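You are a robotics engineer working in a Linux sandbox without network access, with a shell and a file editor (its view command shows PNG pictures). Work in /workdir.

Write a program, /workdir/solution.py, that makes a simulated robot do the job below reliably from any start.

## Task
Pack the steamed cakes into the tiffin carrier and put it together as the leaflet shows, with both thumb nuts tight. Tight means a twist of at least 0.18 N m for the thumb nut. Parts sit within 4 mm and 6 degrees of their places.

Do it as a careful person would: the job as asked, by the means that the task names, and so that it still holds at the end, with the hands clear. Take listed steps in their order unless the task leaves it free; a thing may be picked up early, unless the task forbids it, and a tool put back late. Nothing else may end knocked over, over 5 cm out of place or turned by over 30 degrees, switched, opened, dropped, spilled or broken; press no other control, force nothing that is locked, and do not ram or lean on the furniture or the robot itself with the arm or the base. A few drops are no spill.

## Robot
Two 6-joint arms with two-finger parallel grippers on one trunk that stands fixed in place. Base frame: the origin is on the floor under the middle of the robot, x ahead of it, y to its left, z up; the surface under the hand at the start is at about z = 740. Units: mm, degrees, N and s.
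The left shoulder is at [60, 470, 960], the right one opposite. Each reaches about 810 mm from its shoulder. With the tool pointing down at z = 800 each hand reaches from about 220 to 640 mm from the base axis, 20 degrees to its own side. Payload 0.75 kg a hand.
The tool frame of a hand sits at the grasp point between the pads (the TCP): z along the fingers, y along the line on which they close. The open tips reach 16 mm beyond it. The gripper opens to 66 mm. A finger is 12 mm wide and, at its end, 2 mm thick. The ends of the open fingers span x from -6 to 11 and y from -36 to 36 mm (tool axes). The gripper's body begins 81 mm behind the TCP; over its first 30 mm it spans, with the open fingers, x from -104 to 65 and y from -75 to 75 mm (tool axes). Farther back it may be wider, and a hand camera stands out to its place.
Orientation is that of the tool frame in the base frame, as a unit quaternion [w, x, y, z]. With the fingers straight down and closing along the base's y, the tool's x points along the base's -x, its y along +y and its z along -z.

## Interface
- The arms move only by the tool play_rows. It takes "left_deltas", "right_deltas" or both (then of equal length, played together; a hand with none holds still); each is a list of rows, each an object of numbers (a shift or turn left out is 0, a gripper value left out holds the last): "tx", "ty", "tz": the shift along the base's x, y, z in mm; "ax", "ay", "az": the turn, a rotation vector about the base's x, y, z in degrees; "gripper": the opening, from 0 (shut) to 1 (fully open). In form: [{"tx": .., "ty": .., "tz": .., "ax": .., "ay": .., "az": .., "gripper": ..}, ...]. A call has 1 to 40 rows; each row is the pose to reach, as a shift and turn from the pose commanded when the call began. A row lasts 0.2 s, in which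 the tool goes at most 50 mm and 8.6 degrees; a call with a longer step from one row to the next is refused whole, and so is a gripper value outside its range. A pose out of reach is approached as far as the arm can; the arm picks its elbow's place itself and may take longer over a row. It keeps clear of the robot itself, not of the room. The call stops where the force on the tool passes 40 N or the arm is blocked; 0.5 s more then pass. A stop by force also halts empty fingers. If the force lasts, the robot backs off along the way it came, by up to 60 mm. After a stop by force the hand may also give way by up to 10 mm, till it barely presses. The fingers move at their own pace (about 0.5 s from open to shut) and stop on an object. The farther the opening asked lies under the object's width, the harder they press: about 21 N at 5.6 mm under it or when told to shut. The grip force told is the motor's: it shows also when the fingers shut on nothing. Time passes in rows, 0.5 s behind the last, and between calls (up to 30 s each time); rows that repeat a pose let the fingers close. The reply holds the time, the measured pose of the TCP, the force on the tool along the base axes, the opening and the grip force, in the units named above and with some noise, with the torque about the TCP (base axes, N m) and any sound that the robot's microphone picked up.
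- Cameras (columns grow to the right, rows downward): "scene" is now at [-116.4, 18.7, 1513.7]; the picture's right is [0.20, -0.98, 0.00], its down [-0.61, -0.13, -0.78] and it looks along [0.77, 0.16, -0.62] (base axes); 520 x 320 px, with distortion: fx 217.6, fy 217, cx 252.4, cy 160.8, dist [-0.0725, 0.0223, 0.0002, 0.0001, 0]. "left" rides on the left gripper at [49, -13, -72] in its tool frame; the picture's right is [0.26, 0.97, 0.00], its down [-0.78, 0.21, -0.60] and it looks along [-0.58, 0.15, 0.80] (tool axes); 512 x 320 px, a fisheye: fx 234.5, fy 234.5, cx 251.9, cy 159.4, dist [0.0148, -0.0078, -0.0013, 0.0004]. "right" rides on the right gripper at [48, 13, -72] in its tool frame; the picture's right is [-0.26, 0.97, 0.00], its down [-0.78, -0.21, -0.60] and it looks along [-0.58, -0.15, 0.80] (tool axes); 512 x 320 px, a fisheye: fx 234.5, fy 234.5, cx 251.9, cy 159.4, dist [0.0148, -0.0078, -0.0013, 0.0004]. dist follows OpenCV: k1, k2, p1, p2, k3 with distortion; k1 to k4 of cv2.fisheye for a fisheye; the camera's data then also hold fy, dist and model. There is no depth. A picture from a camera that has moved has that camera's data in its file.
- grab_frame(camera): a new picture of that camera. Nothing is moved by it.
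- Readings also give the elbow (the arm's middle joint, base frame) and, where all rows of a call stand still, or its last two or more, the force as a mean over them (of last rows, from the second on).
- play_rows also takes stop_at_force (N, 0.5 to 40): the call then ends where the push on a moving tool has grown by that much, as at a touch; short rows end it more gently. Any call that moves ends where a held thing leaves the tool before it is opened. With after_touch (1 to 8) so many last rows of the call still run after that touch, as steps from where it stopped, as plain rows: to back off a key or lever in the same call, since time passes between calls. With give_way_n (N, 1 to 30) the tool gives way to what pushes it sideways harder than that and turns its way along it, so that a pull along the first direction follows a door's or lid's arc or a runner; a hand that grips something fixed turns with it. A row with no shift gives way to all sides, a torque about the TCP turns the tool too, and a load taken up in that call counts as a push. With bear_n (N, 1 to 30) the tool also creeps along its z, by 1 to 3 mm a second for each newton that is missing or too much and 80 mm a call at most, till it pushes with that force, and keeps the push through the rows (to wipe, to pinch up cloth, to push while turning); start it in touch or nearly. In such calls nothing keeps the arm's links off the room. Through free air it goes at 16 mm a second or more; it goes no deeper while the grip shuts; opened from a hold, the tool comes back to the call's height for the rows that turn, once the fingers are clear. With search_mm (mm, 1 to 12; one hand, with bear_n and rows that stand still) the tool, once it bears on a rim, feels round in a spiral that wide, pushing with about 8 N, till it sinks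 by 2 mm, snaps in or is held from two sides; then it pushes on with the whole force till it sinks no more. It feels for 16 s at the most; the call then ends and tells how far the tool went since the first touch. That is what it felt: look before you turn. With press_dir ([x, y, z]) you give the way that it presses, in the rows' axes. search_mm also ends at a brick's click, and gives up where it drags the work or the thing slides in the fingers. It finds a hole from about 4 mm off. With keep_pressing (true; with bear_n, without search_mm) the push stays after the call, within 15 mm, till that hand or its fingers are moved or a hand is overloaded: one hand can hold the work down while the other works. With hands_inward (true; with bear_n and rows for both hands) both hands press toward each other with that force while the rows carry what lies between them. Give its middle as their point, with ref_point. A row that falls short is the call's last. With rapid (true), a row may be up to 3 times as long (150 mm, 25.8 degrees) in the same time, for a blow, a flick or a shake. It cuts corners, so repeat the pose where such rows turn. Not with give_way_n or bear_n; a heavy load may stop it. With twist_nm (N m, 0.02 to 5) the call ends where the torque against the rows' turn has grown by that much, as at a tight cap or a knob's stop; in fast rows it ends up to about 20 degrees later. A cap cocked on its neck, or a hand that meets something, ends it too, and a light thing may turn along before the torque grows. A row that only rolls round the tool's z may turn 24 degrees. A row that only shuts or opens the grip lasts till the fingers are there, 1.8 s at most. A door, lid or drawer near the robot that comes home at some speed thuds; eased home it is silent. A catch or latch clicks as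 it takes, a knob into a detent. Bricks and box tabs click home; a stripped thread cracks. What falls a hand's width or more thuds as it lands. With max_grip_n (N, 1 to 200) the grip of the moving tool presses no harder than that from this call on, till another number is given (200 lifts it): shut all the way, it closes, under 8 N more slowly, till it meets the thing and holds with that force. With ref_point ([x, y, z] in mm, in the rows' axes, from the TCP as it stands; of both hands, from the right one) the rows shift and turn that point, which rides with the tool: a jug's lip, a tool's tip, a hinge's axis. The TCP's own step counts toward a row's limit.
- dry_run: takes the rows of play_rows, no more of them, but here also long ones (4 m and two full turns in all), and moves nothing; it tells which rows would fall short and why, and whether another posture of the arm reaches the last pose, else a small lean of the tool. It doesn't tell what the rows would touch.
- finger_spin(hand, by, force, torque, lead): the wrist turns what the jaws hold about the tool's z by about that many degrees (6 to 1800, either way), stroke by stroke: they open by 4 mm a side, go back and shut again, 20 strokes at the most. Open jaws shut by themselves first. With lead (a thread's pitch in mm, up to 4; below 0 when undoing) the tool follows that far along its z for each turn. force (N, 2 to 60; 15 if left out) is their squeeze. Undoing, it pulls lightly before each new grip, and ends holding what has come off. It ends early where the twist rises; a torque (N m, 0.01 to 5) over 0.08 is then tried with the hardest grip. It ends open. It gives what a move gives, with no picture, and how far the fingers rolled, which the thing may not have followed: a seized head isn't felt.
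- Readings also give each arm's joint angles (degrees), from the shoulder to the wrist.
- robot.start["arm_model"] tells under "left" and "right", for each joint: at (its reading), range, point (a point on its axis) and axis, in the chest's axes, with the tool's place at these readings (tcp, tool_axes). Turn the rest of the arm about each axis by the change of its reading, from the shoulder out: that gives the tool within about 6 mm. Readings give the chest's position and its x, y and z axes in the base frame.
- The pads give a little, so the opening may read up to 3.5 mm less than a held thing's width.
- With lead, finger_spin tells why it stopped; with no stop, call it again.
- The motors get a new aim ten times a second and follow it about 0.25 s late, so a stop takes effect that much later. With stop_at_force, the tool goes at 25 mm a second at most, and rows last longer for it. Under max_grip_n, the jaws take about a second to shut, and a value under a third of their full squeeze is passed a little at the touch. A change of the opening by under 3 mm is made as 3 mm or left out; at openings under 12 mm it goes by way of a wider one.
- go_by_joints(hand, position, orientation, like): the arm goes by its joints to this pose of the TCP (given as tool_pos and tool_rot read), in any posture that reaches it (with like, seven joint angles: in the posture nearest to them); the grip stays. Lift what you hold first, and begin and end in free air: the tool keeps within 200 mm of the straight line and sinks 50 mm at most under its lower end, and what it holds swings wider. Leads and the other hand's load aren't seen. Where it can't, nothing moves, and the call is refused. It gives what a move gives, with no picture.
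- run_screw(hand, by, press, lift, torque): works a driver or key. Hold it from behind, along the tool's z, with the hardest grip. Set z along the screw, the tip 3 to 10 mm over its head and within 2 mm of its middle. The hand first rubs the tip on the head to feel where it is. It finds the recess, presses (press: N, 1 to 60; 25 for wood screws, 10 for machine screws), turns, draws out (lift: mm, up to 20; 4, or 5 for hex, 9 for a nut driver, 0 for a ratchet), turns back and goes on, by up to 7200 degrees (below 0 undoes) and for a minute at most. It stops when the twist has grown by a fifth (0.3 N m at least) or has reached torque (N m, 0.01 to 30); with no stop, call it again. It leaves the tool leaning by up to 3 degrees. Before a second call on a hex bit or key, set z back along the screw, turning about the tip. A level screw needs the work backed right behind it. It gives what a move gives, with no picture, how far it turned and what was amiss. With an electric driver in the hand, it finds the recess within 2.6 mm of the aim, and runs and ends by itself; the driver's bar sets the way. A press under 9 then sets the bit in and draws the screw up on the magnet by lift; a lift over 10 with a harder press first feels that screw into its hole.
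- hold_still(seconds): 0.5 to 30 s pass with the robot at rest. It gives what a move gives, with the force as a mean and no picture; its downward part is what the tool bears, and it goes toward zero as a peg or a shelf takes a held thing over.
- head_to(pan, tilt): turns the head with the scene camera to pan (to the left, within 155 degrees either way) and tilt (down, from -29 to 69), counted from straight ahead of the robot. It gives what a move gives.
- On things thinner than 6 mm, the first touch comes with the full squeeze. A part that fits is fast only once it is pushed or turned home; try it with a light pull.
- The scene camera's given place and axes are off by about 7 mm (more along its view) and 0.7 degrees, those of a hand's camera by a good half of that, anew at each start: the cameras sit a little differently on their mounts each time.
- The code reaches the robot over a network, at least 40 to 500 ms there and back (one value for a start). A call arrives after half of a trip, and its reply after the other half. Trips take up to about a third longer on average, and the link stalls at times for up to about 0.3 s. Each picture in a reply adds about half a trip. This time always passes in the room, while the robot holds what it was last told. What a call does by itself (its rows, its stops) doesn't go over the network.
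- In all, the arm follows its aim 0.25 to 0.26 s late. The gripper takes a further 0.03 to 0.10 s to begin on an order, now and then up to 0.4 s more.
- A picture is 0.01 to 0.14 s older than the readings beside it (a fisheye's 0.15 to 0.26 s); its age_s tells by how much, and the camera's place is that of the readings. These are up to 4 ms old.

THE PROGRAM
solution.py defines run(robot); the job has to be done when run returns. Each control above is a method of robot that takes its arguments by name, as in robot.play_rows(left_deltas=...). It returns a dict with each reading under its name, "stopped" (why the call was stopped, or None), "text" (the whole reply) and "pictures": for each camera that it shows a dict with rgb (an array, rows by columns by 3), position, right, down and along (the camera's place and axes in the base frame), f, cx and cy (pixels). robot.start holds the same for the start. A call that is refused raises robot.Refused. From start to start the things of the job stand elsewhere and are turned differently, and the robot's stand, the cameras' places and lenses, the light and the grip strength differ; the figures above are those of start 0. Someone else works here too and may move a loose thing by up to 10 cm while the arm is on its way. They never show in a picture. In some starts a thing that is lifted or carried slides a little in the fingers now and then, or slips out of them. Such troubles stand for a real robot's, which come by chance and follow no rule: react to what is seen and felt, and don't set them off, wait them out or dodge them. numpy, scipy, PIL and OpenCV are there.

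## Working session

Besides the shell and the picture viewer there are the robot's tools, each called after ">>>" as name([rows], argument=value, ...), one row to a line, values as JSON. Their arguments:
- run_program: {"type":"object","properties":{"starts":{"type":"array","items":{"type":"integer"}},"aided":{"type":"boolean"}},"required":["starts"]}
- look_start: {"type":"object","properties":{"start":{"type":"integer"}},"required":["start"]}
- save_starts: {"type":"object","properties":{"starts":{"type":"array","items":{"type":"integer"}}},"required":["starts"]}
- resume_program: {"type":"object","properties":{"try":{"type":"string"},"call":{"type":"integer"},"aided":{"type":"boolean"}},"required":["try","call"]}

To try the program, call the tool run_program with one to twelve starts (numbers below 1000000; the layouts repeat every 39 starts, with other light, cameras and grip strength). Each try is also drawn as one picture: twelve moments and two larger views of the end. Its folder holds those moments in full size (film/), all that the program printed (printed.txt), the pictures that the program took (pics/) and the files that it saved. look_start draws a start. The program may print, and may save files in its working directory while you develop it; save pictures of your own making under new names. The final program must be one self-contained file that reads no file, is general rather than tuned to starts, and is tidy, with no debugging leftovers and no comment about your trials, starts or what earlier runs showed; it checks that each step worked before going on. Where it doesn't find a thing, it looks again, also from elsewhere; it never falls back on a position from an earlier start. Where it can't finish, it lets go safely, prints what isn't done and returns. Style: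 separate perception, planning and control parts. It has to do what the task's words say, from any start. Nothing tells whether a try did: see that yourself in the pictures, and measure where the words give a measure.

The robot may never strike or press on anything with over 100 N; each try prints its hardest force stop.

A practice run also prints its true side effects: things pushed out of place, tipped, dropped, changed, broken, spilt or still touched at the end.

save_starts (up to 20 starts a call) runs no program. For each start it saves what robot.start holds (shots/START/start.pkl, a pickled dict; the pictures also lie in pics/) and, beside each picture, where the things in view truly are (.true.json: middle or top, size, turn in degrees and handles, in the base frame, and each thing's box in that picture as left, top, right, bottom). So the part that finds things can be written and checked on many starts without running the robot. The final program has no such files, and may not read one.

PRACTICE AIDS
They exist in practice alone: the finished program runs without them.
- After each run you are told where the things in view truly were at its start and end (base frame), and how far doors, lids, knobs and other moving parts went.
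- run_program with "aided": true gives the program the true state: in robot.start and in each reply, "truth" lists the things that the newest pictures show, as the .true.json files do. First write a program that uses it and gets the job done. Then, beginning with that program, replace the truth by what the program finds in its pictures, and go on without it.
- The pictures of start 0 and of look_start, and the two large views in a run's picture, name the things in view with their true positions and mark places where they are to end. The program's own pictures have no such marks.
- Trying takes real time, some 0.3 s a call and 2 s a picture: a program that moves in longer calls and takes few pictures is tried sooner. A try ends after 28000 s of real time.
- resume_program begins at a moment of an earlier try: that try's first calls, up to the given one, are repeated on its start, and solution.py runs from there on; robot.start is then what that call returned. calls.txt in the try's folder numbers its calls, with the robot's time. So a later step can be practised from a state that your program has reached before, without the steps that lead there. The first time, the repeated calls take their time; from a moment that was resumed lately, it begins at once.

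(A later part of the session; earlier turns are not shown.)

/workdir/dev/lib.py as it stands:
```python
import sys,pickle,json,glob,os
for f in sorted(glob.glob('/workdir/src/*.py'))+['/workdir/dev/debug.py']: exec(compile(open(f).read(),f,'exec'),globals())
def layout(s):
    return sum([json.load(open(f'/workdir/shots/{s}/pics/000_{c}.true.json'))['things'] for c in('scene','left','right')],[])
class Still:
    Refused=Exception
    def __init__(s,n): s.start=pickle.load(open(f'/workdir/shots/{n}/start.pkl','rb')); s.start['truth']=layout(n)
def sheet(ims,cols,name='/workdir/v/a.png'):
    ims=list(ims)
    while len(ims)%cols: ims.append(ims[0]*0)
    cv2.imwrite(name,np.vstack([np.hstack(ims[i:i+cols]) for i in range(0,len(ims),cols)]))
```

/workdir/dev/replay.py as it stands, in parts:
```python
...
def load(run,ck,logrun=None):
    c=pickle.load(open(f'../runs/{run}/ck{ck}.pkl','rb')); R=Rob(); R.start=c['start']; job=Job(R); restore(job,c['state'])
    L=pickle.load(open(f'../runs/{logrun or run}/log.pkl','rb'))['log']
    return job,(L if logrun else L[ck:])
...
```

```bash
cd /workdir; cat src/f_scene.py
```

```text
class Finder:
    """Finds things anywhere in one picture, among the colours that the known things do not explain."""

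    TELLS = {"frame": ["wood"], "cover": ["cover"], "handle": ["knob"], "nut": ["brass", "tipped brass"],
             **{kind: ["enamel"] for kind in PANS}, **{kind: [kind] for kind in CAKES}}
    # By family: the height of what shows best, its least area, and how far off its middle may seem.
    MARKS = {"frame": (BASE_TOP, 4000, 60), "pan": (PAN_HEIGHT, 2500, 36), "cover": (PLATE, 3000, 36),
             "handle": (55, 400, 18), "cake": (31, 120, 10), "nut": (10, 100, 8)}
    FLOORS = {"pan": (PLATE, 48), "cover": (PLATE, 80), "frame": (BASE_TOP, 85)}    # height and radius

    def __init__(self, scene, view):
        self.scene, self.view, self.eye = scene, view, view.pose[:3, 3]
        self.explain()

    def explain(self):
        """Works out how far off the known things are in each pixel, and how badly they suit its colour."""
        view, size = self.view, self.view.free.shape[::-1]
        pixels = view.grid[::2, ::2]
        depth, _, material = cast(self.scene.things, self.eye, view.rays(pixels.reshape(-1, 2) + 0.5))
        self.depth, material = (cv2.resize(np.float32(a).reshape(pixels.shape[:2]), size, interpolation=cv2.INTER_NEAREST)
                                for a in (np.minimum(depth, 2000), material))
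        self.unexplained = np.full(view.free.shape, MISFIT, np.float32)
        for index in np.unique(material).astype(int):
            near = cv2.dilate(np.uint8(material == index), np.ones((3, 3), np.uint8)) > 0
            self.unexplained[near] = np.minimum(self.unexplained, view.misfit(index))[near]

    def patches(self, thing):
        """The middle pixels of the largest unexplained patches of the thing's colour."""
        misfit = np.min([self.view.misfit(MATERIAL[name]) for name in self.TELLS[thing.kind]], 0)
        mask = np.uint8((misfit < 5) & (misfit < self.unexplained - 2) & (self.depth < 600) & self.view.shows(self.view.grid))
        count, labels, _, middles = cv2.connectedComponentsWithStats(cv2.morphologyEx(mask, cv2.MORPH_OPEN, np.ones((3, 3))))
        areas = np.bincount(labels.ravel(), (self.depth.ravel() / self.view.focal[0]) ** 2, count)
        least = self.MARKS[thing.family][1]
        return [middles[k] for k in np.argsort(-areas) if k and least < areas[k] < 22 * least][:4]

    def lead(self, thing):
        """What shows best of a thing and its riders."""
        broad = [rider for rider in self.scene.group(thing) if rider.family in ("pan", "cover")]
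        return max(broad, key=lambda rider: rider.place[2], default=thing)

    def guesses(self, thing, pixel):
        """Poses in which the thing could rest behind that pixel."""
        lead = self.lead(thing)
        mark = self.MARKS[lead.family][0] + lead.place[2] - thing.place[2]
        if not thing.small:
            x, y, _ = self.view.on_plane(pixel, BOARD_Z + mark)
            return [flat_pose(x, y, self.scene.ground([x, y, 0]), yaw) for yaw in range(-180, 0, 10)]
        floors = [other.place[2] + self.FLOORS[other.family][0] for other in self.scene.things
                  if other.family in self.FLOORS and self.FLOORS[other.family][1] > norm(
                      self.view.on_plane(pixel, other.place[2] + self.FLOORS[other.family][0] + mark)[:2] - other.place[:2])]
        near_step = floors or abs(self.scene.inset(self.view.on_plane(pixel, BOARD_Z + mark))) < 24
        tilts = {"cake": (80, 20), "nut": (90, 20, 48)}[thing.family][:3 if near_step else 1]
        turns = [np.eye(3), about(1, 180)] + [about(2, a) @ about(1, t) for t in tilts for a in range(0, 360, 30)]
        result = []
        for rotation in turns:
            at = pose((0, 0, max(floors, default=BOARD_Z)), rotation)
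            for _ in range(3):
                at = shifted(at, self.view.on_plane(pixel, apply(at, mark * UP)[2]) - apply(at, mark * UP))
                points = apply(at, SKINS[thing.kind])
                at = raised(at, ((max(floors) if floors else self.scene.ground(points)) - points[:, 2]).max())
            result.append(at)
        return result

    def threaded(self, thing):
        """Poses in which a thing that was last over the rods could hang on them."""
        if not self.scene.on_rods(thing, 70):
            return []
        frame = self.scene.frame.pose
        x = np.sign(apply(inverse(frame), thing.place)[0]) * SPAN * thing.small
        caught = THREAD_END - (PAN_HEIGHT - PLATE) * (thing.family == "pan") + 10 * thing.small
        return [frame @ pose((x, 0, z)) for z in (LEVELS[thing.kind], caught)]

    def surface(self, thing):
        """Points of the thing and its riders that face the camera, their materials, and the pixels each stands for."""
        outline = self.view.project(apply(thing.pose, SKINS[thing.kind][::7]))
        low, high = outline.min(0) - 2, outline.max(0) + 2
        step = np.sqrt(np.prod(high - low) / 600)
        rays = self.view.rays(np.stack(np.meshgrid(*map(np.arange, low, high, (step, step))), -1).reshape(-1, 2))
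        depth, _, material = cast(self.scene.group(thing), self.eye, rays)
        hit = np.isfinite(depth)
        return self.eye + depth[hit, None] * rays[hit], material[hit], step ** 2

    def compare(self, points, materials):
        """For each point: whether it would show, its misfit, and by how much that is the better one."""
        pixels = self.view.project(points)
        shown = self.view.shows(pixels) & (norm(points - self.eye, axis=-1) < self.view.sample(pixels, self.depth) + 12)
        misfit = self.view.misfit_at(pixels, materials)
        return shown, misfit, shown * (self.view.sample(pixels, self.unexplained) - misfit)

    def slide(self, thing, at):
        """The best pose beside a guess, and its score."""
        thing.local = at
        points, materials, area = self.surface(thing)
        reach = self.MARKS[thing.family][2]
        steps = np.linspace(-reach, reach, 7 if reach < 20 else 13)
        shifts = np.array(list(itertools.product(steps, steps, [0])))
        scores = area * self.compare(points + shifts[:, None], materials)[2].sum(1)
        return scores.max() * (1 if tilt_of(at) < 1 else 0.93), shifted(at, shifts[scores.argmax()])

    def proofs(self, thing):
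        """The materials that have to show; pans differ only by the colour of their walls."""
        alike = thing.family == "pan" and sum(other.family == "pan" for other in self.scene.missing) > 1
        return [thing.kind] if alike else self.TELLS[self.lead(thing).kind]

    def trial(self, thing, at, hanging):
        """Fits the thing from a guess; gives the fit, undone, and a score that is 0 if it does not convince."""
        loose = thing.small and tilt_of(at) > 1
        spread = thing.spread(3, 2, 10) if loose else thing.spread(3 if thing.small else 6, yaw=5)
        self.scene.belief.put(thing, at, thing.spread(2, 4, 4, 2) if hanging else spread)
        group = self.scene.group(thing)
        fit = Fit(self.scene.belief, self.view, self.scene.things + group, group).search().refine()
        count, share = fit.support(*group)
        points, materials, area = self.surface(thing)
        shown, misfit, gain = self.compare(points, materials)
        own = shown & np.isin(materials, [MATERIAL[name] for name in self.proofs(thing)])
        least_share, least_gain = (0.68, 2.5) if thing.small else (0.55, 1.5)
        good = count >= 14 and share > least_share and shown.mean() > (0.3 if hanging else 0.5) and area * own.sum() > 25
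        good = good and np.median(misfit[own]) < 4 and gain[shown].mean() > least_gain
        good = good and apply(inverse(self.scene.board.pose), thing.place)[1] < BOARD_HALF[1] + 35
        fit.undo()
        return (area * gain.sum() * (0.93 if loose else 1) * share ** 0.5 if good else 0), fit

    def candidates(self, thing):
        """Groups of likely poses, and whether the thing hangs on the rods in them."""
        yield self.threaded(thing), True
        for pixel in self.patches(self.lead(thing)):
            slid = sorted((self.slide(thing, at) for at in self.guesses(thing, pixel)), key=lambda entry: -entry[0])
            yield [at for score, at in slid[:4 if thing.small else 2] if score > 0.75 * abs(slid[0][0])], False

    def find(self, thing):
        """Tells whether the thing, which is not among the known ones, was found."""
        last = thing.local
        for poses, hanging in self.candidates(thing):
            score, fit = max((self.trial(thing, at, hanging) for at in poses), key=lambda entry: entry[0], default=(0, None))
            if score:
                fit.keep()
                self.scene.accept(thing)
                self.explain()
                return True
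        thing.local = last
        return False


class Scene:
    """The things on the table, and the looks that keep their poses up to date."""

    KINDS = ("board", "table", "frame", "cover") + PANS + ("handle",) + 2 * CAKES + 2 * ("nut",)

    def __init__(self, rig):
        self.rig, self.belief = rig, rig.belief
        self.stock = [self.belief.add(Thing(kind), np.zeros(6)) for kind in self.KINDS]
        self.board, self.table, self.frame = self.stock[:3]
        self.table.parent = self.board
        self.gains, self.seen = {}, {}

    @property
    def things(self):
        return [thing for thing in self.stock if thing.found]

    @property
    def missing(self):
        return [thing for thing in self.stock if not thing.found and thing.parent is None]

    def group(self, thing):
        return [other for other in self.stock if other.rides_on(thing)]

    def accept(self, thing):
        for member in self.group(thing):
            member.found = True

    def forget(self, thing):
        self.belief.put(thing, thing.pose, np.zeros(6))
        for member in self.group(thing):
            member.found = False

    def inset(self, points):
        """How far inside the board's outline the points lie."""
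        return (BOARD_HALF - np.abs(apply(inverse(self.board.pose), points)[..., :2])).min(-1)

    def ground(self, points):
        return np.where(self.inset(points) > 0, BOARD_Z, TABLE_Z)

    def on_rods(self, thing, above=3):
        """Whether a part of the carrier is over its place, and at most that far above the tips of the rods."""
        x, y, z = apply(inverse(self.frame.pose), thing.place)
        over = thing.kind in LEVELS and np.hypot(abs(x) - SPAN * thing.small, y) < 12
        return over and BASE_TOP - 5 < z < ROD_TOP + above

    def find_board(self, picture):
        """Finds the dark board on the wooden table in a picture of the scene camera."""
        view = View(picture, Node(camera_pose(picture)))
        edge = np.linspace(-0.95, 0.95, 20)
        border = np.array([p for s in SIDES for t in edge for p in ((t, s), (s, t))])
        rings = [np.c_[border * BOARD_HALF + (np.abs(border) == 1) * border * off, np.zeros(len(border))]
                 for off in (14, -10, -50)]
        middles = np.array(list(itertools.product(range(340, 660, 7), range(-150, 500, 7), [BOARD_Z])))
        best = (-np.inf, None)
        for yaw in NOMINAL_YAW + np.arange(-12, 13, 2):
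            outside, inside, within = (view.sample(view.project(middles[:, None] + ring @ about(2, yaw).T), view.warmth)
                                       for ring in rings)
            scores = (np.clip(outside - inside, 0, 0.1) - np.clip(-within - 0.07, 0, 0.2)).mean(1)
            best = max(best, (scores.max(), flat_pose(*middles[scores.argmax()], yaw)), key=lambda entry: entry[0])
        if best[0] > 0.02:
            self.belief.put(self.board, best[1], self.board.spread(14, yaw=1.5))
            self.accept(self.board)
        return self.board.found

    def find_mount(self, arm, picture):
        """Places a hand's camera on its mount by the outlines of the fingers."""
        arm.hand.solids = gripper_solids(arm.gap)
        Fit(self.belief, View(picture, arm.camera), [arm.hand], [arm.hand]).search().refine().keep()

    def hand_view(self, arm, picture=None):
        picture = picture or self.rig.picture(arm.name)
        arm.linkage.read = camera_pose(picture) @ inverse(arm.told_mount)
        view = View(picture, arm.camera)
        view.hide([apply(arm.pose, solid.samples[0]) for solid in gripper_solids(arm.gap)], 4)
        self.balance(view, arm.name)
        return view

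    def balance(self, view, name):
        """Scales the colours so that the work board is of its usual grey."""
        pixels = view.grid[4::8, 4::8].reshape(-1, 2)
        pixels = pixels[view.shows(pixels)]
        material = cast(self.things, view.pose[:3, 3], view.rays(pixels))[2]
        colours = view.sample(pixels[material == MATERIAL["board"]], view.raw)
        colours = colours[np.ptp(colours, axis=1) < 0.3 * colours.max(1)]
        if len(colours) > 60:
            self.gains[name] = 80 / np.maximum(np.median(colours, 0), 20)
        view.image = view.raw * np.float32(self.gains.get(name, 0.8))

    def look(self, arm, *focus, picture=None):
        """Corrects the belief by a picture of that hand; tells whether the things in focus showed."""
        return self.correct(self.hand_view(arm, picture), focus)

    def correct(self, view, focus):
        for thing in self.things[2:]:
            if thing.parent is None:
                self.belief.loosen(thing, thing.spread(0.25, yaw=0.15))
            elif thing.parent is self.frame and not thing.small:
                home = flat_pose(0, 0, LEVELS[thing.kind], 180 * round(yaw_of(thing.local) / 180))
                self.belief.relax(thing, home, thing.spread(1, 0.6, 1, 0.6), 0.85)
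        self.register(view, [thing for thing in self.things if thing is not self.table
                             and not any(map(thing.rides_on, focus))])
        for thing in focus:
            self.track(view, thing, focus)
        for thing in self.things[2:]:
            if thing.parent is None and self.in_sight(thing) and not self.shows(thing) and (thing in focus or self.belied(thing)):
                self.find_again(view, thing)
        if self.missing:
            finder = Finder(self, view)
            for thing in self.missing:
                finder.find(thing)
        return all(map(self.shows, focus))

    def inspect(self, arm, thing):
        """A close look that also questions which way up a small thing lies; tells whether the thing showed."""
        view = self.hand_view(arm)
        shown = self.correct(view, [thing])
        if thing.small and self.seen[thing][0] < np.inf and (tilt_of(thing.pose) > 1 or self.inset(thing.place) < 15):
            self.find_again(view, thing)
        if thing.family == "nut" and thing.parent is None and abs(thing.pose[2, 2]) > 0.99:
            self.check_side(view, thing)
        return shown or self.shows(thing)

    def check_side(self, view, nut):
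        """Settles which way up a nut stands: upside down, its hole seems off the middle in a slanting view."""
        def hole_edges():
            fit = Fit(self.belief, view, self.things, [nut]).search().refine()
            return fit, fit.good[(fit.edges["material"] == MATERIAL["hole"]).any(1)].sum()

        fit, count = hole_edges()
        fit.undo()
        over = pose(apply(nut.pose, NUT_HEIGHT * UP), about(1, 180 * (nut.pose[2, 2] > 0)))
        self.belief.put(nut, over, nut.spread(3))
        other, other_count = hole_edges()
        if other_count > count + 3 and other.support(nut)[1] > 0.6:
            other.keep()
        else:
            fit.undo()

    def register(self, view, firm):
        """Fits the camera to the things that are where they were."""
        self.seen = {}
        for _ in range(3):
            if not firm:
                return
            fit = Fit(self.belief, view, self.things, firm).search().refine()
            self.seen.update({thing: fit.support(thing) for thing in firm})
            good = [thing for thing in firm if self.seen[thing][1] >= 0.4]
            if all(thing in good or self.seen[thing][0] < 6 for thing in firm):
                fit.keep()
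                return
            fit.undo()
            firm = good

    def track(self, view, thing, focus):
        """Fits one thing, with those that ride on it, near where it is thought to be."""
        group = [member for member in self.group(thing) if member is thing or member not in focus]
        easily_mistaken = thing.parent is not None and (thing.family == "cake" or thing.small and thing.parent is self.frame)
        for wider in (0,) if easily_mistaken else (0, 1):
            before = self.belief.saved()
            self.belief.loosen(thing, wider * (thing.spread(5, 5, 8, 8) if thing.parent else thing.spread(8, yaw=6)))
            fit = Fit(self.belief, view, self.things, group).search().refine()
            self.seen[thing] = fit.support(*group)
            if self.shows(thing):
                fit.keep()
                return
            self.belief.restore(before)
            if not self.in_sight(thing):
                return

    def find_again(self, view, thing):
        """Looks all over the picture for a thing that is not where it was; it is left there if that fails."""
        before = self.belief.saved()
        self.forget(thing)
        if Finder(self, view).find(thing):
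            self.seen[thing] = (np.inf, 1)
        else:
            self.belief.restore(before)
            self.accept(thing)

    def shows(self, thing):
        """Whether the last picture bore the thing out; a cake's outline is vague in the fingers and in a pan."""
        count, share = self.seen.get(thing, (0, 0))
        vague = thing.family == "cake" and thing.parent is not None
        return count >= 12 and share > (0.33 if vague else 0.4 if count > 150 and thing is self.frame else 0.5)

    def in_sight(self, thing):
        """Whether enough of the thing lay in the last picture to tell it from others."""
        return self.seen.get(thing, (0, 0))[0] > (80 if thing is self.frame else 20)

    def belied(self, thing):
        """Whether the last picture should have shown the thing well, and did not."""
        count, share = self.seen.get(thing, (0, 0))
        return self.in_sight(thing) and count > 30 and share < 0.3
```

```bash
cd /workdir; cat src/a_geom.py; cat src/c_shapes.py
```

```text
"""Packs six steamed cakes into a tiffin carrier and assembles it as its leaflet shows.

Units are mm, degrees, N and s; a pose is a 4 x 4 matrix in the robot's base frame.
The parts, in order: geometry, shapes, perception, planning, control, the job.
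"""
import contextlib
import functools
import itertools
from collections import namedtuple

import cv2
import numpy as np
from scipy.spatial import ConvexHull, cKDTree
from scipy.spatial.transform import Rotation

# ======================================================================================
# Geometry
# ======================================================================================

UP = np.array([0.0, 0.0, 1.0])
norm = np.linalg.norm


def unit(v):
    v = np.asarray(v, float)
    return v / np.maximum(norm(v, axis=-1, keepdims=True), 1e-12)


def turn(vector):
    """Rotation matrix of a rotation vector."""
    return Rotation.from_rotvec(np.radians(vector)).as_matrix()


def turn_of(matrix):
    """Rotation vector of a rotation matrix or pose."""
    return np.degrees(Rotation.from_matrix(matrix[:3, :3]).as_rotvec())


def about(axis, angle):
    """Rotation matrices about the x, y or z axis (0, 1 or 2), for one angle or an array of them."""
    c, s = np.cos(np.radians(angle)), np.sin(np.radians(angle))
    i, j = (axis + 1) % 3, (axis + 2) % 3
    result = np.zeros(np.shape(angle) + (3, 3))
    result[..., axis, axis] = 1
    result[..., i, i], result[..., i, j], result[..., j, i], result[..., j, j] = c, -s, s, c
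    return result


def pose(position=(0, 0, 0), rotation=np.eye(3)):
    """A pose, or an array of poses from arrays of positions or rotations."""
    result = np.zeros(np.broadcast_shapes(np.shape(position)[:-1], rotation.shape[:-2]) + (4, 4))
    result[..., :3, :3], result[..., :3, 3], result[..., 3, 3] = rotation[..., :3, :3], position, 1
    return result


def flat_pose(x, y, z, yaw=0.0):
    return pose((x, y, z), about(2, yaw))


def inverse(p):
    return pose(-p[:3, :3].T @ p[:3, 3], p[:3, :3].T)


def apply(p, points):
    """Moves points by a pose, or a list of points by each of an array of poses."""
    return np.asarray(points) @ np.swapaxes(p[..., :3, :3], -1, -2) + (p[:3, 3] if p.ndim == 2 else p[..., None, :3, 3])


def shifted(p, shift):
    return pose(p[..., :3, 3] + shift, p)


def raised(p, height):
    return shifted(p, np.multiply.outer(height, UP))


def moved(p, step):
    """The pose shifted by step[:3] and turned about its own origin by step[3:]."""
    return pose(p[:3, 3] + step[:3], turn(step[3:]) @ p[:3, :3])


def step_between(a, b):
    """The step that moves pose a to pose b."""
    return np.r_[b[:3, 3] - a[:3, 3], turn_of(b[:3, :3] @ a[:3, :3].T)]


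def yaw_of(p):
    return np.degrees(np.arctan2(p[..., 1, 0], p[..., 0, 0]))


def tilt_of(p):
    return np.degrees(np.arccos(np.clip(p[..., 2, 2], -1, 1)))


def wrap(angle, period=360.0):
    return (angle + period / 2) % period - period / 2


def heading(angle):
    return about(2, angle)[..., 0]


def bearing(vector):
    return np.degrees(np.arctan2(vector[1], vector[0]))


def swing(a, b):
    """The smallest rotation that takes direction a to direction b."""
    axis = np.cross(a, b)
    return turn(unit(axis) * np.degrees(np.arctan2(norm(axis), np.dot(a, b))))


def carry_matrix(lever):
    """Maps a small step of a body at one point to its step at a point that far off."""
    result = np.eye(6)
    result[:3, 3:] = np.radians(np.cross(lever, np.eye(3)))
    return result


def root_of(covariance):
    """Columns whose outer products sum to the covariance."""
    values, vectors = np.linalg.eigh(covariance)
    return (vectors * np.sqrt(np.abs(values)))[:, values > 1e-8]


class Chain:
    """Kinematics of one arm. Its joints: waist, shoulder, elbow, forearm roll, wrist and tool roll."""

    UPPER_ARM, FOREARM, HAND = np.array([59.55, 0.0, 300.0]), 300.0, 199.8
    LOW = np.array([-120, -60, 31, -120, 14, -168])
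    HIGH = np.array([120, 66, 160, 120, 122, 168])

    def __init__(self, shoulder):
        self.shoulder = np.asarray(shoulder, float)
        self.sign = -np.sign(self.shoulder[1]) * np.array([1, 0, 0, 1, 0, 1]) + [0, 1, 1, 0, 1, 0]

    def links(self, joints):
        """The rotation after each joint, and the places of the elbow, the wrist and the TCP."""
        angles = np.moveaxis(self.sign * joints, -1, 0)
        turns = list(itertools.accumulate(map(about, (2, 1, 1, 2, 1, 2), angles), np.matmul))
        elbow = self.shoulder + turns[1] @ self.UPPER_ARM
        wrist = elbow + self.FOREARM * turns[2][..., 2]
        return turns, elbow, wrist, wrist + self.HAND * turns[5][..., 2]

    def tool(self, joints):
        turns, _, _, tcp = self.links(joints)
        return pose(tcp, turns[5])

    def jacobian(self, joints):
        turns, elbow, wrist, tcp = self.links(joints)
        axes = self.sign[:, None] * [t[:, k] for t, k in zip(turns, (2, 1, 1, 2, 1, 2))]
        levers = tcp - [self.shoulder, self.shoulder, elbow, wrist, wrist, wrist]
        return np.hstack([np.radians(np.cross(axes, levers)), axes]).T

    def joints(self, tool):
        """Joint angles for one pose or an array of poses; the arm is straight for one out of reach."""
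        x, y, z = np.moveaxis(tool[..., :3, 3] - self.HAND * tool[..., :3, 2] - self.shoulder, -1, 0)
        upper, kink = norm(self.UPPER_ARM), np.arctan2(self.UPPER_ARM[0], self.UPPER_ARM[2])
        bend = np.arccos(np.clip((x * x + y * y + z * z - upper ** 2 - self.FOREARM ** 2)
                                 / (2 * upper * self.FOREARM), -1, 1))
        lift = np.arctan2(np.hypot(x, y), z) - np.arctan2(self.FOREARM * np.sin(bend),
                                                          upper + self.FOREARM * np.cos(bend))
        waist, shoulder, elbow = np.degrees([np.arctan2(y, x), lift - kink, bend + kink])
        rest = about(1, -shoulder - elbow) @ about(2, -waist) @ tool[..., :3, :3]
        wrist = np.degrees([np.arctan2(rest[..., 1, 2], rest[..., 0, 2]), np.arccos(np.clip(rest[..., 2, 2], -1, 1)),
                            np.arctan2(rest[..., 2, 1], -rest[..., 2, 0])])
        return np.stack([waist, shoulder, elbow, *wrist], -1) * self.sign

    def slack(self, joints):
        """How far each joint is from the nearer end of its working range."""
        return np.minimum(joints - self.LOW, self.HIGH - joints)



# Red, green and blue beside a work board of grey 80, and how much the brightness varies.
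COLOURS = {
    "unknown": (150, 150, 150, 0.5), "robot": (35, 35, 35, 0.3),
    "board": (80, 80, 80, 0.1), "board side": (35, 35, 35, 0.4), "table": (156, 129, 99, 0.1),
    "wood": (143, 101, 68, 0.15), "wood side": (56, 38, 26, 0.2),
    "knob": (134, 96, 67, 0.1), "knob side": (100, 69, 44, 0.15),
    "steel": (169, 169, 167, 0.2), "steel side": (30, 30, 30, 0.6), "hole": (50, 50, 48, 0.5),
    "rod": (80, 68, 58, 0.4), "thread": (171, 173, 169, 0.15),
    "rim": (100, 110, 125, 0.25), "rim side": (28, 33, 50, 0.4), "enamel": (150, 146, 131, 0.15),
    "cover": (192, 193, 189, 0.15), "cover side": (125, 120, 105, 0.2),
    "ring": (175, 148, 80, 0.2), "ring side": (76, 65, 38, 0.2),
    "brass": (165, 131, 48, 0.25), "brass side": (48, 35, 9, 0.25), "tipped brass": (120, 90, 24, 0.5),
    "cup": (106, 102, 93, 0.15), "tipped cup": (170, 166, 156, 0.25),
    "green pan": (28, 68, 45, 0.15), "yellow pan": (112, 92, 34, 0.15), "pink pan": (116, 72, 77, 0.15),
    "green cake": (122, 168, 87, 0.1), "brown cake": (94, 66, 51, 0.1), "pink cake": (183, 135, 151, 0.1)}
MATERIAL = {name: index for index, name in enumerate(COLOURS)}

TABLE_Z, BOARD_Z, BOARD_HALF = 740.0, 749.0, np.array([420.0, 160.0])
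NOMINAL_YAW = -90.0                             # the board's x runs to the robot's right, its y away from it
SPAN = 76.0                                     # from the carrier's middle to each rod and lug hole
BASE_TOP, ROD_TOP, PLATE = 16.0, 187.0, 4.0     # PLATE: thickness of lugs, cover, feet and pan floors
PAN_HEIGHT, PAN_WALL, SEAT = 50.0, 61.4, 27.0   # radius of the wall's middle; offset of the ring seats
THREAD_END, NUT_HEIGHT, CAKE_HEIGHT = 171.0, 15.0, 38.0
SIDES = (-1, 1)
PANS = ("green pan", "yellow pan", "pink pan")          # from the bottom up, as on the leaflet
CAKES = ("green cake", "brown cake", "pink cake")       # two in each of those pans
LEVELS = dict(zip(PANS + ("cover", "handle", "nut"), BASE_TOP + np.cumsum([0] + 3 * [PAN_HEIGHT] + 2 * [PLATE])))


def lugs(inner, top):
    plates = [box((s * inner, s * 87), (-11, 11), (top - PLATE, top - 0.1), "steel side", "steel") for s in SIDES]
    return plates + [Round([(4.2, top, "hole"), (0, top, None)], s * SPAN) for s in SIDES]


def pan_solids(colour):
    body = Round([(0, 0, colour), (61.6, 0, colour), (63.3, 47.4, "rim side"), (63.3, PAN_HEIGHT, "rim"),
                  (59.5, PAN_HEIGHT, "enamel"), (59.5, PLATE, "enamel"), (0, PLATE, None)])
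    ring = [(23.6, PLATE, "ring side"), (23.6, 11, "ring"), (20, 11, "ring side"), (20, PLATE, None)]
    return [body] + [Round(ring, s * SEAT) for s in SIDES] + lugs(62.6, PAN_HEIGHT)


def cake_solids(colour, cup="cup"):
    return [Round([(0, 0, "cup"), (17.4, 0, cup), (20.9, 22.7, colour), (21.7, 25.2, colour),
                   (20.3, 32.6, colour), (16.7, 36.6, colour), (0, CAKE_HEIGHT, None)])]


def nut_solids(face, side):
    return [Round([(0, 0, "hole"), (3, 0, face), (6.7, 0, side), (6.7, 4, face), (12.8, 4, side),
                   (12.8, NUT_HEIGHT, face), (3, NUT_HEIGHT, "hole"), (0, NUT_HEIGHT, None)])]


def gripper_solids(gap):
    """The two fingers, three pieces each, in the tool frame."""
    blade = [(8.4, -0.3, 16), (-1.6, -0.3, 16), (8.4, 0.5, 16), (-1.6, 0.5, 16), (-8.4, 9.3, -11.3),
             (19.9, 16.8, -32.8), (-6.7, 0.9, 1), (23.1, 20.5, -49.4), (23.1, 5.1, -49.4),
             (-25.1, 18.5, -57.2), (-25.1, 5.7, -57.2)]
    knuckle = [(17.9 + 10.1 * x, y, -51 + 10.1 * z) for x, z, _ in heading(np.arange(0, 360, 30)) for y in (6.9, 22.5)]
    root = list(itertools.product((-18.6, 21.2), (6.8, 22), (-85, -60.7)))
    return [Block((np.array(piece) + [0, gap / 2, 0]) * [1, s, 1], "robot")
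            for s in SIDES for piece in (blade, knuckle, root)]


SOLIDS = {
    "board": [box((-420, 420), (-160, 160), (-9, 0), "board side", "board")],
    "table": [box((-640, 640), (-205, 330), (-40, -9), "table")],
    "frame": [box((-94.3, 94.3), (-66.8, 66.8), (0, BASE_TOP - 0.6), "wood side", "wood")] + [
        Round([(2.8, BASE_TOP, "rod"), (2.8, THREAD_END, "thread"), (2.7, 186, "thread"), (2, ROD_TOP, "thread"),
               (0, ROD_TOP, None)], s * SPAN) for s in SIDES],
    "cover": [Round([(0, 0, "cover"), (63.5, 0, "cover side"), (63.5, PLATE, "cover"), (10.3, PLATE, "knob side"),
                     (10.3, 22, "knob"), (0, 22, None)])] + lugs(62.6, PLATE),
    "handle": [box((-38, 38), (-8.2, 8.2), (43.8, 58), "knob side", "knob")] + lugs(35.2, PLATE) + [
        box((s * 35.5, s * 37.5), (-7.8, 7.8), (3, 46), "unknown") for s in SIDES],
    "nut": nut_solids("brass", "brass side"),
    **{kind: pan_solids(kind) for kind in PANS},
    **{kind: cake_solids(kind) for kind in CAKES}}

# Tipped over, the small things catch the light on other faces.
TIPPED_SOLIDS = {"nut": nut_solids("tipped brass", "tipped brass"),
                 **{kind: cake_solids(kind, "tipped cup") for kind in CAKES}}
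SKINS = {kind: skin_of(solids, 3) for kind, solids in SOLIDS.items() if kind not in ("board", "table")}
```

```bash
cd /workdir; cat src/e_belief.py; cat dev/debug.py dev/full.py; cat dev/thr.sh dev/lg.sh dev/rs.sh dev/mk.sh
```

```text
class Node:
    """Something whose pose is estimated: it rides on a parent, or stands in the room if that is None."""

    solids = ()

    def __init__(self, local, parent=None):
        self.local, self.parent, self.slot = local, parent, None

    @property
    def pose(self):
        return self.local if self.parent is None else self.parent.pose @ self.local

    @property
    def place(self):
        return self.pose[:3, 3]

    def nudged(self, local, step):
        return moved(local, step)

    def effect(self):
        """How a small step of the node, in its parent's axes, moves it in the room."""
        return np.eye(6) if self.parent is None else np.kron(np.eye(2), self.parent.pose[:3, :3])

    def rides_on(self, other):
        """Whether this is the other node, or moves with it."""
        return self is other or self.parent is not None and self.parent.rides_on(other)


class Thing(Node):
    """The board, the table, a cake or a part of the carrier."""

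    def __init__(self, kind):
        super().__init__(np.eye(4))
        self.kind, self.family, self.found = kind, kind.split()[-1], False
        self.small = kind in TIPPED_SOLIDS
        self.failures, self.rests = 0, []   # how often a move of it went wrong, and where it was parked upright
        self.askew = False                  # it may sit crooked in the fingers, and is to be gripped anew

    @property
    def solids(self):
        return (TIPPED_SOLIDS if self.small and tilt_of(self.pose) > 38 else SOLIDS)[self.kind]

    def spread(self, across, up=0.0, tilt=0.0, yaw=0.0):
        """Steps for Belief.loosen; a round thing gets none about its own axis."""
        steps = np.diag(np.array([across, across, up, tilt, tilt, tilt if self.small else yaw], float))
        if self.small:
            steps[3:, 3:] -= tilt * np.outer(self.local[:3, 2], self.local[:3, 2])
        return steps


class Linkage(Node):
    """An arm's tool, known from the readings and the estimated errors of the six joint angles."""

    def __init__(self, chain):
        super().__init__(np.zeros(6))
        self.chain, self.joints, self.read = chain, None, None
        self.known = None, None, None

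    @property
    def pose(self):
        if self.known[0] is not self.local or self.known[1] is not self.read:
            change = self.chain.tool(self.joints + self.local) @ inverse(self.chain.tool(self.joints))
            self.known = self.local, self.read, change @ self.read
        return self.known[2]

    def nudged(self, local, step):
        return local + step

    def effect(self):
        return self.chain.jacobian(self.joints + self.local)


class Belief:
    """The nodes and the joint covariance of their errors, six numbers each: a Kalman filter."""

    def __init__(self):
        self.nodes = []
        self.covariance = np.zeros((0, 0))

    def add(self, node, spread):
        self.covariance = np.pad(self.covariance, (0, 6))
        node.slot = slice(6 * len(self.nodes), 6 * len(self.nodes) + 6)
        self.nodes.append(node)
        self.loosen(node, spread)
        return node

    def loosen(self, node, spread):
        """Adds doubt: six standard deviations of the node's own step, or a matrix of such steps."""
        modes = np.diag(spread) if np.ndim(spread) == 1 else spread
        self.covariance[node.slot, node.slot] += modes @ modes.T

    def fade(self, node, share):
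        """Keeps only a share of what the node's error has in common with its past."""
        self.covariance[node.slot] *= share
        self.covariance[:, node.slot] *= share

    def relax(self, node, home, spread, share):
        """Lets a node that wanders about a home pose keep only a share of its offset."""
        node.local = moved(home, share * step_between(home, node.local))
        self.fade(node, share)
        self.loosen(node, spread * np.sqrt(1 - share ** 2))

    def put(self, node, local, spread, parent=None):
        """Starts afresh on a node's pose."""
        node.local, node.parent = local, parent
        self.fade(node, 0)
        self.loosen(node, spread)

    def slope(self, node):
        """How the errors of all nodes move this one in the room."""
        result = np.zeros((6, len(self.covariance))) if node.parent is None else self.carried(node.parent, node.place)
        result[:, node.slot] = node.effect()
        return result

    def carried(self, node, point):
        """How the errors move a point that rides on the node."""
        return carry_matrix(point - node.place) @ self.slope(node)

    def attach(self, node, parent):
        """Lets the node ride on another parent from now on, where it is."""
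        at, slope = node.pose, self.slope(node)
        node.parent = parent
        node.local = at if parent is None else inverse(parent.pose) @ at
        change = np.eye(len(self.covariance))
        change[node.slot] = node.effect().T @ (slope if parent is None else slope - self.carried(parent, at[:3, 3]))
        self.covariance = change @ self.covariance @ change.T

    def doubt(self, node, other, point=None):
        """Standard deviations of where a point of one node is, and how it is turned, beside another."""
        point = node.place if point is None else point
        slope = self.carried(node, point) - self.carried(other, point)
        return np.sqrt(np.abs(np.diag(slope @ self.covariance @ slope.T)))

    def saved(self):
        return [node.local for node in self.nodes], self.covariance.copy()

    def restore(self, saved, steps=None):
        self.covariance = saved[1].copy()
        for node, local in zip(self.nodes, saved[0]):
            node.local = local if steps is None else node.nudged(local, steps[node.slot])


class Fit:
    """Corrects the belief by one picture, matching the edges of the chosen things.

    The other things only hide what lies behind them.
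    """

    EDGES_PER_PIECE = 60    # the errors along one solid's edges do not average out beyond so many

    def __init__(self, belief, view, things, chosen):
        self.belief, self.view, self.things, self.chosen = belief, view, list(things), list(chosen)
        self.before = belief.saved()
        self.modes = root_of(belief.covariance)
        self.x = np.zeros(self.modes.shape[1])
        self.spread = np.eye(len(self.x))
        self.edges, self.good = None, None

    def set(self, x):
        self.x = x
        self.belief.restore(self.before, self.modes @ x)

    def slopes(self, edges):
        """How each mode of the belief moves each edge point in the picture."""
        result = np.zeros((len(edges["owner"]), 2, len(self.x)))
        camera = self.view.camera
        for index in np.unique(edges["owner"]):
            thing, mine = self.things[index], edges["owner"] == index
            points = apply(thing.pose, edges["local"][mine])
            gains = (self.view.project(points[:, None] + 0.01 * np.eye(3)) - edges["pixels"][mine, None]) * 100
            gains = gains.transpose(0, 2, 1)
            gains = np.dstack([gains, np.radians(np.cross((points - thing.place)[:, None], gains))])
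            result[mine] = gains @ ((self.belief.slope(thing) - self.belief.carried(camera, thing.place)) @ self.modes)
        return result

    def search(self, particles=800):
        """Looks for the best match anywhere within the belief's doubt."""
        edges = visible_edges(self.view, self.things, self.chosen)
        if len(edges["owner"]) < 8:
            return self
        edges = {key: value[::len(value) // 300 + 1] for key, value in edges.items()}
        slopes = self.slopes(edges)
        reach = int(min(2.5 * np.percentile(norm(slopes, axis=2), 80), 45))
        if reach < 3:
            return self
        count, reach = len(slopes), max(reach, 6)
        stiffness, axes = np.linalg.eigh(np.einsum("nik,nil->kl", slopes, slopes) / count)
        main = np.flatnonzero(stiffness > min(0.5, stiffness[-1] / 2))[-9:]
        stiffness, axes = stiffness[main], axes[:, main]
        slopes = (slopes @ axes).reshape(2 * count, -1)
        maps, rng = edge_maps(self.view, edges, reach), np.random.default_rng(0)
        crowd = np.vstack([np.zeros(len(main)), 1.2 * rng.normal(size=(3 * particles, len(main)))])
        for blur in [b for b in (7, 5, 4, 3, 2, 1.5, 1, 0.7) if b <= 0.4 * reach]:
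            size = 2 * int(0.6 * blur) + 1
            stack = cv2.dilate(maps.reshape(-1, maps.shape[2]), np.ones((size, size), np.uint8))
            stack = cv2.GaussianBlur(stack, (0, 0), 0.5 * blur).reshape(maps.shape)
            stride = 1 / np.sqrt(stiffness / (0.5 * blur) ** 2 + 6)
            for _ in range(3):
                at = np.clip(np.rint(slopes @ crowd.T).astype(int) + reach, 0, 2 * reach)
                score = stack[np.arange(count)[:, None], at[1::2], at[::2]].mean(0)
                best = crowd[np.argsort(0.002 * ((crowd + self.x @ axes) ** 2).sum(1) - score)[:particles // 16]]
                crowd = np.repeat(best, 15, 0)
                crowd = np.vstack([best, crowd + stride * rng.normal(size=crowd.shape)])
        self.set(self.x + axes @ crowd[0])
        return self

    def refine(self, reaches=(4, 3, 2, 2)):
        """Pulls the edges onto the picture's, paying less and less heed to strays."""
        for reach in reaches:
            edges = visible_edges(self.view, self.things, self.chosen)
            offset, clearness = match_edges(self.view, edges, reach)
            slopes = np.einsum("ni,nik->nk", edges["normal"], self.slopes(edges))
            share = 1 / (1 + np.bincount(edges["piece"])[edges["piece"]] / self.EDGES_PER_PIECE)
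            step = np.zeros(len(self.x))
            for scale in (0.6 * reach, 0.4 * reach, 0.3 * reach):
                weight = 2 * share * clearness / (1 + ((offset - slopes @ step) / scale) ** 2) ** 2
                self.spread = np.linalg.inv(slopes.T * weight @ slopes + np.eye(len(step)))
                step = self.spread @ (slopes.T @ (weight * offset) - self.x)
            self.set(self.x + step)
            self.edges, self.good = edges, (clearness > 0.25) & (np.abs(offset - slopes @ step) < 1.3)
        return self

    def support(self, *things):
        """How many edge points of these things should show, and which share of them was found."""
        mine = np.isin(self.edges["owner"], [self.things.index(thing) for thing in things])
        return mine.sum(), self.good[mine].sum() / max(mine.sum(), 1)

    def keep(self):
        self.set(self.x)
        self.belief.covariance = self.modes @ self.spread @ self.modes.T

    def undo(self):
        self.belief.restore(self.before)


# ---------------- dev only ----------------
import pickle, time
np.set_printoptions(linewidth=220,suppress=True,precision=1)
KIND=lambda n:n.replace('tiffin ','').replace('steamed ','').replace('carrying ','').replace('thumb ','').replace('black work ','')
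DRAW=True; LOUD=False; LOGF=None
def log(*a):
    if LOGF: print(*a,file=LOGF,flush=True)
    elif LOUD: print(*a)
class Tap:
    """records calls"""
    def __init__(s,robot): s._r=robot; s.start=robot.start; s.Refused=robot.Refused; s.log=[]; s.reply={}; s.n=0; s.truth=robot.start.get('truth'); s.t=0
    def __getattr__(s,k):
        if k.startswith('__'): raise AttributeError(k)
        f=getattr(s._r,k)
        def g(**a):
            r=f(**a); s.n+=1; s.truth=r.get('truth') or s.truth; s.t=r.get('time_s',s.t)
            s.log.append((k,a,{x:({c:{y:w for y,w in p.items() if y!='rgb'} for c,p in v.items()} if x=='pictures' else v) for x,v in r.items()}))
            if k!='grab_frame': s.reply=r
            if k=='grab_frame': s.log[-1][2]['jpg']=cv2.imencode('.png',r['pictures'][a['camera']]['rgb'])[1]
            if r.get('stopped'): log(f'  [{s.n}] stopped:',r['stopped'])
            for l in r.get('text','').split('\n'):
                if l.startswith('heard'): log(f'  [{s.n}] SOUND',l)
            return r
        return g
    def save(s): pickle.dump(dict(start=s.start,log=s.log),open('log.pkl','wb'))
def overlay(view,things,scale=2):
    im=cv2.resize(np.clip(view.raw,0,255).astype(np.uint8)[...,::-1],None,fx=scale,fy=scale,interpolation=cv2.INTER_CUBIC)
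    e=visible_edges(view,things,[t for t in things if t.kind!='table']); off,cl=match_edges(view,e,2)
    for p,o,c in zip(e['pixels'],off,cl):
        cv2.circle(im,tuple(np.rint(((p+.5)*scale-.5)*4).astype(int)),int(scale*1.6),(0,255,0) if c>.25 and abs(o)<1.3 else (0,0,255),-1,cv2.LINE_AA,2)
    return im
def show(p): return f'{p[:3,3]} yaw {yaw_of(p):.1f} tilt {tilt_of(p):.1f}'
def middle(t): return apply(t.pose,[0,0,(SKINS[t.kind][:,2].max())/2]) if t.kind in SKINS else t.place
def versus(t,truth):
    c=[x for x in truth or [] if KIND(x['name'])==t.kind]
    if not c: return ''
    x=min(c,key=lambda x:norm(middle(t)-x['centre']))
    return f"true{np.round(middle(t)-x['centre']).astype(int)} tilt {tilt_of(t.pose):.0f}/{x.get('tilt',0)}"+('' if t.small else f" dyaw {wrap(yaw_of(t.pose)-x['yaw'],180):.0f}")
_hv=Scene.hand_view
def hand_view(self,*a): self.last=_hv(self,*a); return self.last
Scene.hand_view=hand_view
_look=Scene.correct
def look(self,view,focus):
    t0=time.process_time(); had=self.things; r=_look(self,view,focus); R=self.rig.robot; n=R.n
    if DRAW: cv2.imwrite(f'o{n:04d}.jpg',overlay(self.last,self.things),[1,85])
    bad=[(t.kind,int(c),round(float(s),2)) for t,(c,s) in self.seen.items() if 12<c<1e9 and s<.45 and t not in focus]
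    log(f'  [{n}] t={R.t:.0f} look {time.process_time()-t0:.1f}s',*[f'{t.kind} {self.seen[t][0]:.0f} {self.seen[t][1]:.2f} {versus(t,R.truth)};' for t in focus if t in self.seen],'BAD '+str(bad) if bad else '')
    for t in self.things:
        if t not in had or self.seen.get(t,(0,))[0]>1e9: log('     FOUND',t.kind,show(t.pose),versus(t,R.truth))
    return r
Scene.correct=look
HIST=[]
SHORT=lambda t:''.join(w[0] for w in t.kind.split()) if ' ' in t.kind else t.kind[:3]
def wrapm(cls,name,after=None,before=None):
    f=getattr(cls,name)
    def g(self,*a,**k):
        if before: before(self,*a,**k)
        t0=time.process_time(); r=f(self,*a,**k)
        if after: after(self,r,time.process_time()-t0,*a,**k)
        return r
    setattr(cls,name,g)
def _tr(self,r,dt,thing,seat=None,keep_out=None):
    if r is None: log('  PLAN none',thing.kind); return
    at=steady_pose(thing)@r.grasp; to=r.goal@(r.grasp if r.arm.held or not thing.small else Hands.unspun(r.grasp))
    log(f'  PLAN {thing.kind} {show(thing.pose)} {r.arm.name} {"held" if r.arm.held else "pick"} -> {"seat" if r.seat else "park"} {show(r.goal)} cost {r.cost:.1f} lean {180-tilt_of(at):.0f}>{180-tilt_of(to):.0f} ({dt:.1f}s)')
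    if r.arm.held and (not r.seat or r.cost>8): HIST.append(f'{SHORT(thing)}{"" if r.seat else "/"+r.arm.name[0]}:{r.cost:.0f}')
wrapm(Planner,'transfer',_tr)
def _si(self,r,dt,fixed):
    d=step_between(self.scene.frame.pose,r[0]); reach=norm(apply(r[0],[(s*SPAN,0,0) for s in SIDES])[:,:2]-self.fitter.chain.shoulder[:2],axis=1)
    log(f'  SITE {show(r[0])} move {d[[0,1,5]]} reach {reach} blockers {[t.kind for t in r[1]]} ({dt:.1f}s)')
    if not r[1]: HIST.append(f'haul({d[0]:.0f},{d[1]:.0f},{d[5]:.0f})' if d.any() and norm(d)>1 else f'reach{reach.max():.0f}')
wrapm(Planner,'site',_si)
wrapm(Hands,'thread',lambda self,r,dt,arm,*a: log('   THREADED'))
def _ns(self,r,dt,angle,step,twist):
    if r[1] or r[2] or step<10: log(f'   STROKE {r[0]:.0f} stop {r[1]} aside {r[2]} twist {twist:.2f} q6 {self.arm.linkage.joints[5]}',[(x['centre'][2],x['yaw']) for x in self.hands.rig.robot.truth or [] if 'nut' in x['name'] and x['centre'][2]>900])
wrapm(Nutting,'stroke',_ns)
wrapm(Nutting,'watch',lambda self,r,dt,*a: log(f'     nut {self.nut.local[:3,3]-self.seat.local[:3,3]} in tool {apply(inverse(self.arm.pose),self.nut.place+9.5*UP)} frame {show(self.scene.frame.pose)}'))
wrapm(Arm,'settle',lambda self,r,dt,target,*a,**k: log('   settled',step_between(target,self.pose)))

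def _sr(self,r,dt,thing,seat): log(f'   SITS {thing.kind} off {thing.local[:3,3]-seat.local[:3,3]} tilt {tilt_of(thing.local):.1f}',versus(thing,self.rig.robot.truth))
wrapm(Job,'check_seat',_sr)
def _tk(self,r,dt,arm,thing,grasp,opening): log(f'   TAKE {thing.kind} {r} gap {arm.gap}')
wrapm(Hands,'take',_tk)
def _ch(self,r,dt,arm,*o):
    t=arm.held; log(f'     in hand {t.local[:3,3]} axis {t.local[:3,2]*57.3} gap {arm.gap}'+(f' rel {show(inverse(self.scene.frame.pose)@t.pose)} F {self.rig.robot.reply.get(arm.name+"_ft_force")}' if o else ''))
wrapm(Hands,'check_hold',_ch)
Job.TIME_LIMIT=2200
_run=run
RESUME=globals().get('RESUME')
def snapshot(job):
    b=job.rig.belief; ix=lambda n:None if n is None else b.nodes.index(n)
    return dict(saved=b.saved(),parents=[ix(n.parent) for n in b.nodes],found=[(t.found,t.failures,t.rests,t.askew) for t in job.scene.stock],fitted=[ix(t) for t in job.fitted],gains=job.scene.gains,
      arms=[(a.aim,ix(a.held),a.told_mount,a.linkage.joints,a.linkage.read,a.gap,a.chain.shoulder) for a in job.rig.arms])
def restore(job,d):
    b=job.rig.belief; nd=lambda i:None if i is None else b.nodes[i]
    b.restore(d['saved']); job.fitted=[nd(i) for i in d['fitted']]; job.scene.gains=d['gains']
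    for n,p in zip(b.nodes,d['parents']): n.parent=nd(p)
    for t,f in zip(job.scene.stock,d['found']): t.found,t.failures,t.rests,t.askew=(*f,[],False)[:4]
    for a,x in zip(job.rig.arms,d['arms']): a.aim,h,a.told_mount,a.linkage.joints,a.linkage.read,a.gap,_=x; a.held=nd(h)
def run(robot):
    global LOGF
    import traceback,builtins,base64,zlib
    LOGF=open('log.txt','w'); R=Tap(robot); t0=time.time(); ck=None
    if RESUME:
        ck=pickle.loads(zlib.decompress(base64.b64decode(RESUME))); R.n=ck['n']; R.t=R.start['time_s']
        R.start={**ck['start'],**{k:v for k,v in R.start.items() if k!='pictures'}}
    def both(*a): log('PRINT',*a); builtins.print(*a)
    globals()['print']=lambda *a,**k: builtins.print(*a,**k) if k else both(*a)
    st=Job.steps
    def mark(job,i):
        s={k:v for k,v in R.start.items() if k not in('truth','text')}; s['pictures']={c:{y:w for y,w in p.items() if y!='rgb'} for c,p in s['pictures'].items()}
        pickle.dump(dict(n=R.n,step=i,start=s,state=snapshot(job)),open(f'ck{R.n}.pkl','wb'))
    def steps(self):
        globals()['MARK2']=lambda job:mark(job,99)
        if ck: restore(self,ck['state'])
        if ck and 'experiment' in globals(): yield 'experiment',lambda:experiment(self,R); return
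        for i,(w,f) in enumerate(st(self)):
            if not ck or i>=ck['step']: yield w,(lambda i=i,w=w,f=f:(log(f'== {w} [{R.n}] t={R.t:.0f}'),globals().update(MARK=lambda:mark(self,i)),mark(self,i),f()))
    Job.steps=steps
    for cls,name in((Hands,'fit'),(Nutting,'__enter__')): wrapm(cls,name,before=lambda self,*a,name=name,**k:(log(f'  -- {name} [{R.n}]'),globals().get('MARK',int)()))
    try: _run(R)
    except Exception: print(traceback.format_exc()[-900:])
    finally: R.save(); print(f'robot {R.t:.0f}s real {time.time()-t0:.0f}s cpu {time.process_time():.0f}s calls {R.n}',*HIST)
#!/bin/bash
# thr.sh run 'from' lines
W=400 /workdir/dev/lg.sh $1 "$2" $3 $4 | sed "s/BAD \[[^]]*\]//; s/t=[0-9]* //; s/F \[\([^]]*\)\]/F\1/; s/,//g" | cut -c1-200
#!/bin/bash
# lg.sh run 'from pattern' lines [skip]
sed -n "/$2/,\$p" /workdir/runs/$1/log.txt | sed 's/ axis \[[^]]*\]//; s/look [0-9.]*s//; s/dyaw/dy/g; s/in hand .* rel/rel/; s/tilt 0\/0 //g; s/  */ /g; s/\[ /[/g' | awk '/^ rel|^ in hand|^ settled/{printf "%s",$0; next} {printf "\n%s",$0}' | tail -n +$((2+${4:-0})) | head -$3 | cut -c1-${W:-230}
#!/bin/bash
# rs.sh run_dir call [experiment.py] : builds a solution that resumes from a checkpoint
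cd /workdir; python3 -c "
import base64,zlib
print('RESUME='+repr(base64.b64encode(zlib.compress(open('runs/$1/ck$2.pkl','rb').read()))))" > /tmp/resume.py
dev/mk.sh dev/debug.py /tmp/resume.py dev/full.py $3
#!/bin/bash
cd /workdir; cat src/*.py "$@" > solution.py
```

```bash
cd /workdir; cat dev/t17.py; python3 -c "import numpy; print(numpy.__version__)"; grep -h "out of reach" runs/025_*/log.txt | head -3; python3 - <<'E'
import pickle,glob
for r in ['025_start122','025_start147','025_start133','025_start118']:
    d=pickle.load(open(f'/workdir/runs/{r}/log.pkl','rb'))
    n=0
    for i,(k,a,x) in enumerate(d['log']):
        t=x.get('text','')
        if 'out of reach' in t:
            n+=1
            if n<3: print(r,i+1,[l for l in t.split('\n') if 'out of reach' in l][0][:330], '| stopped',x.get('stopped'))
    print(r,n)
E
```

```text
from lib import *
S=pickle.load(open('/tmp/S.pkl','rb'))
ch={'left':Chain([60,470,960]),'right':Chain([60,-470,960])}
def dist(p,x0,z0):
    a,b=p[...,0]-x0,p[...,2]-z0
    return np.hypot(np.maximum(a,0),np.maximum(b,0))+np.minimum(np.maximum(a,b),0)
for x0,z0 in ((170,810),(180,810),(180,820),(185,815),(190,820),(195,825)):
    d=[]
    for name,p,hit in S:
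        pts,needs=hand_points(name,66); e=dist(apply(p,pts),x0,z0)-needs; d.append(e.min())
    d=np.array(d); h=np.array([s[2] for s in S])
    print(x0,z0,'hit',np.percentile(d[h],[0,10,25,50,75,90,95,100]),'free',np.percentile(d[~h],[0,5,10]))
x0,z0=185,815
for name,p,hit in S:
    pts,needs=hand_points(name,66); e=dist(apply(p,pts),x0,z0)-needs
    if hit and e.min()>18:
        _,el,wr,tcp=ch[name].links(ch[name].joints(p))
        print(name[0],p[:3,3],'z',p[:3,2]*100,'x',p[:3,0]*100,f'{e.min():.0f}',pts[e.argmin()],'wrist',wr,ch[name].joints(p))
2.3.5
025_start122 315 left hand out of reach, approached as far as the arm can: row 19 (row 19: the arm would meet the robot's body; short by 31.0 mm and 0.0 degrees) | stopped None
025_start122 317 left hand out of reach, approached as far as the arm can: row 3 (row 3: the arm would meet the robot's body; short by 9.0 mm and 1.0 degrees) | stopped None
025_start122 27
025_start147 466 left hand out of reach, approached as far as the arm can: row 13 (row 13: the arm would meet the robot's body; short by 4.0 mm and 2.0 degrees) | stopped None
025_start147 468 left hand out of reach, approached as far as the arm can: row 6 (row 6: the arm would meet the robot's body; short by 7.0 mm and 3.0 degrees) | stopped None
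025_start147 21
025_start133 529 left hand out of reach, approached as far as the arm can: row 26 (row 26: the arm would meet the robot's body; short by 36.0 mm and 0.0 degrees) | stopped None
025_start133 531 left hand out of reach, approached as far as the arm can: row 3 (row 3: the arm would meet the robot's body; short by 6.0 mm and 1.0 degrees) | stopped None
025_start133 18
025_start118 505 left hand out of reach, approached as far as the arm can: row 25 (row 25: the arm would meet the robot's body; short by 1.0 mm and 5.0 degrees) | stopped None
025_start118 1
```

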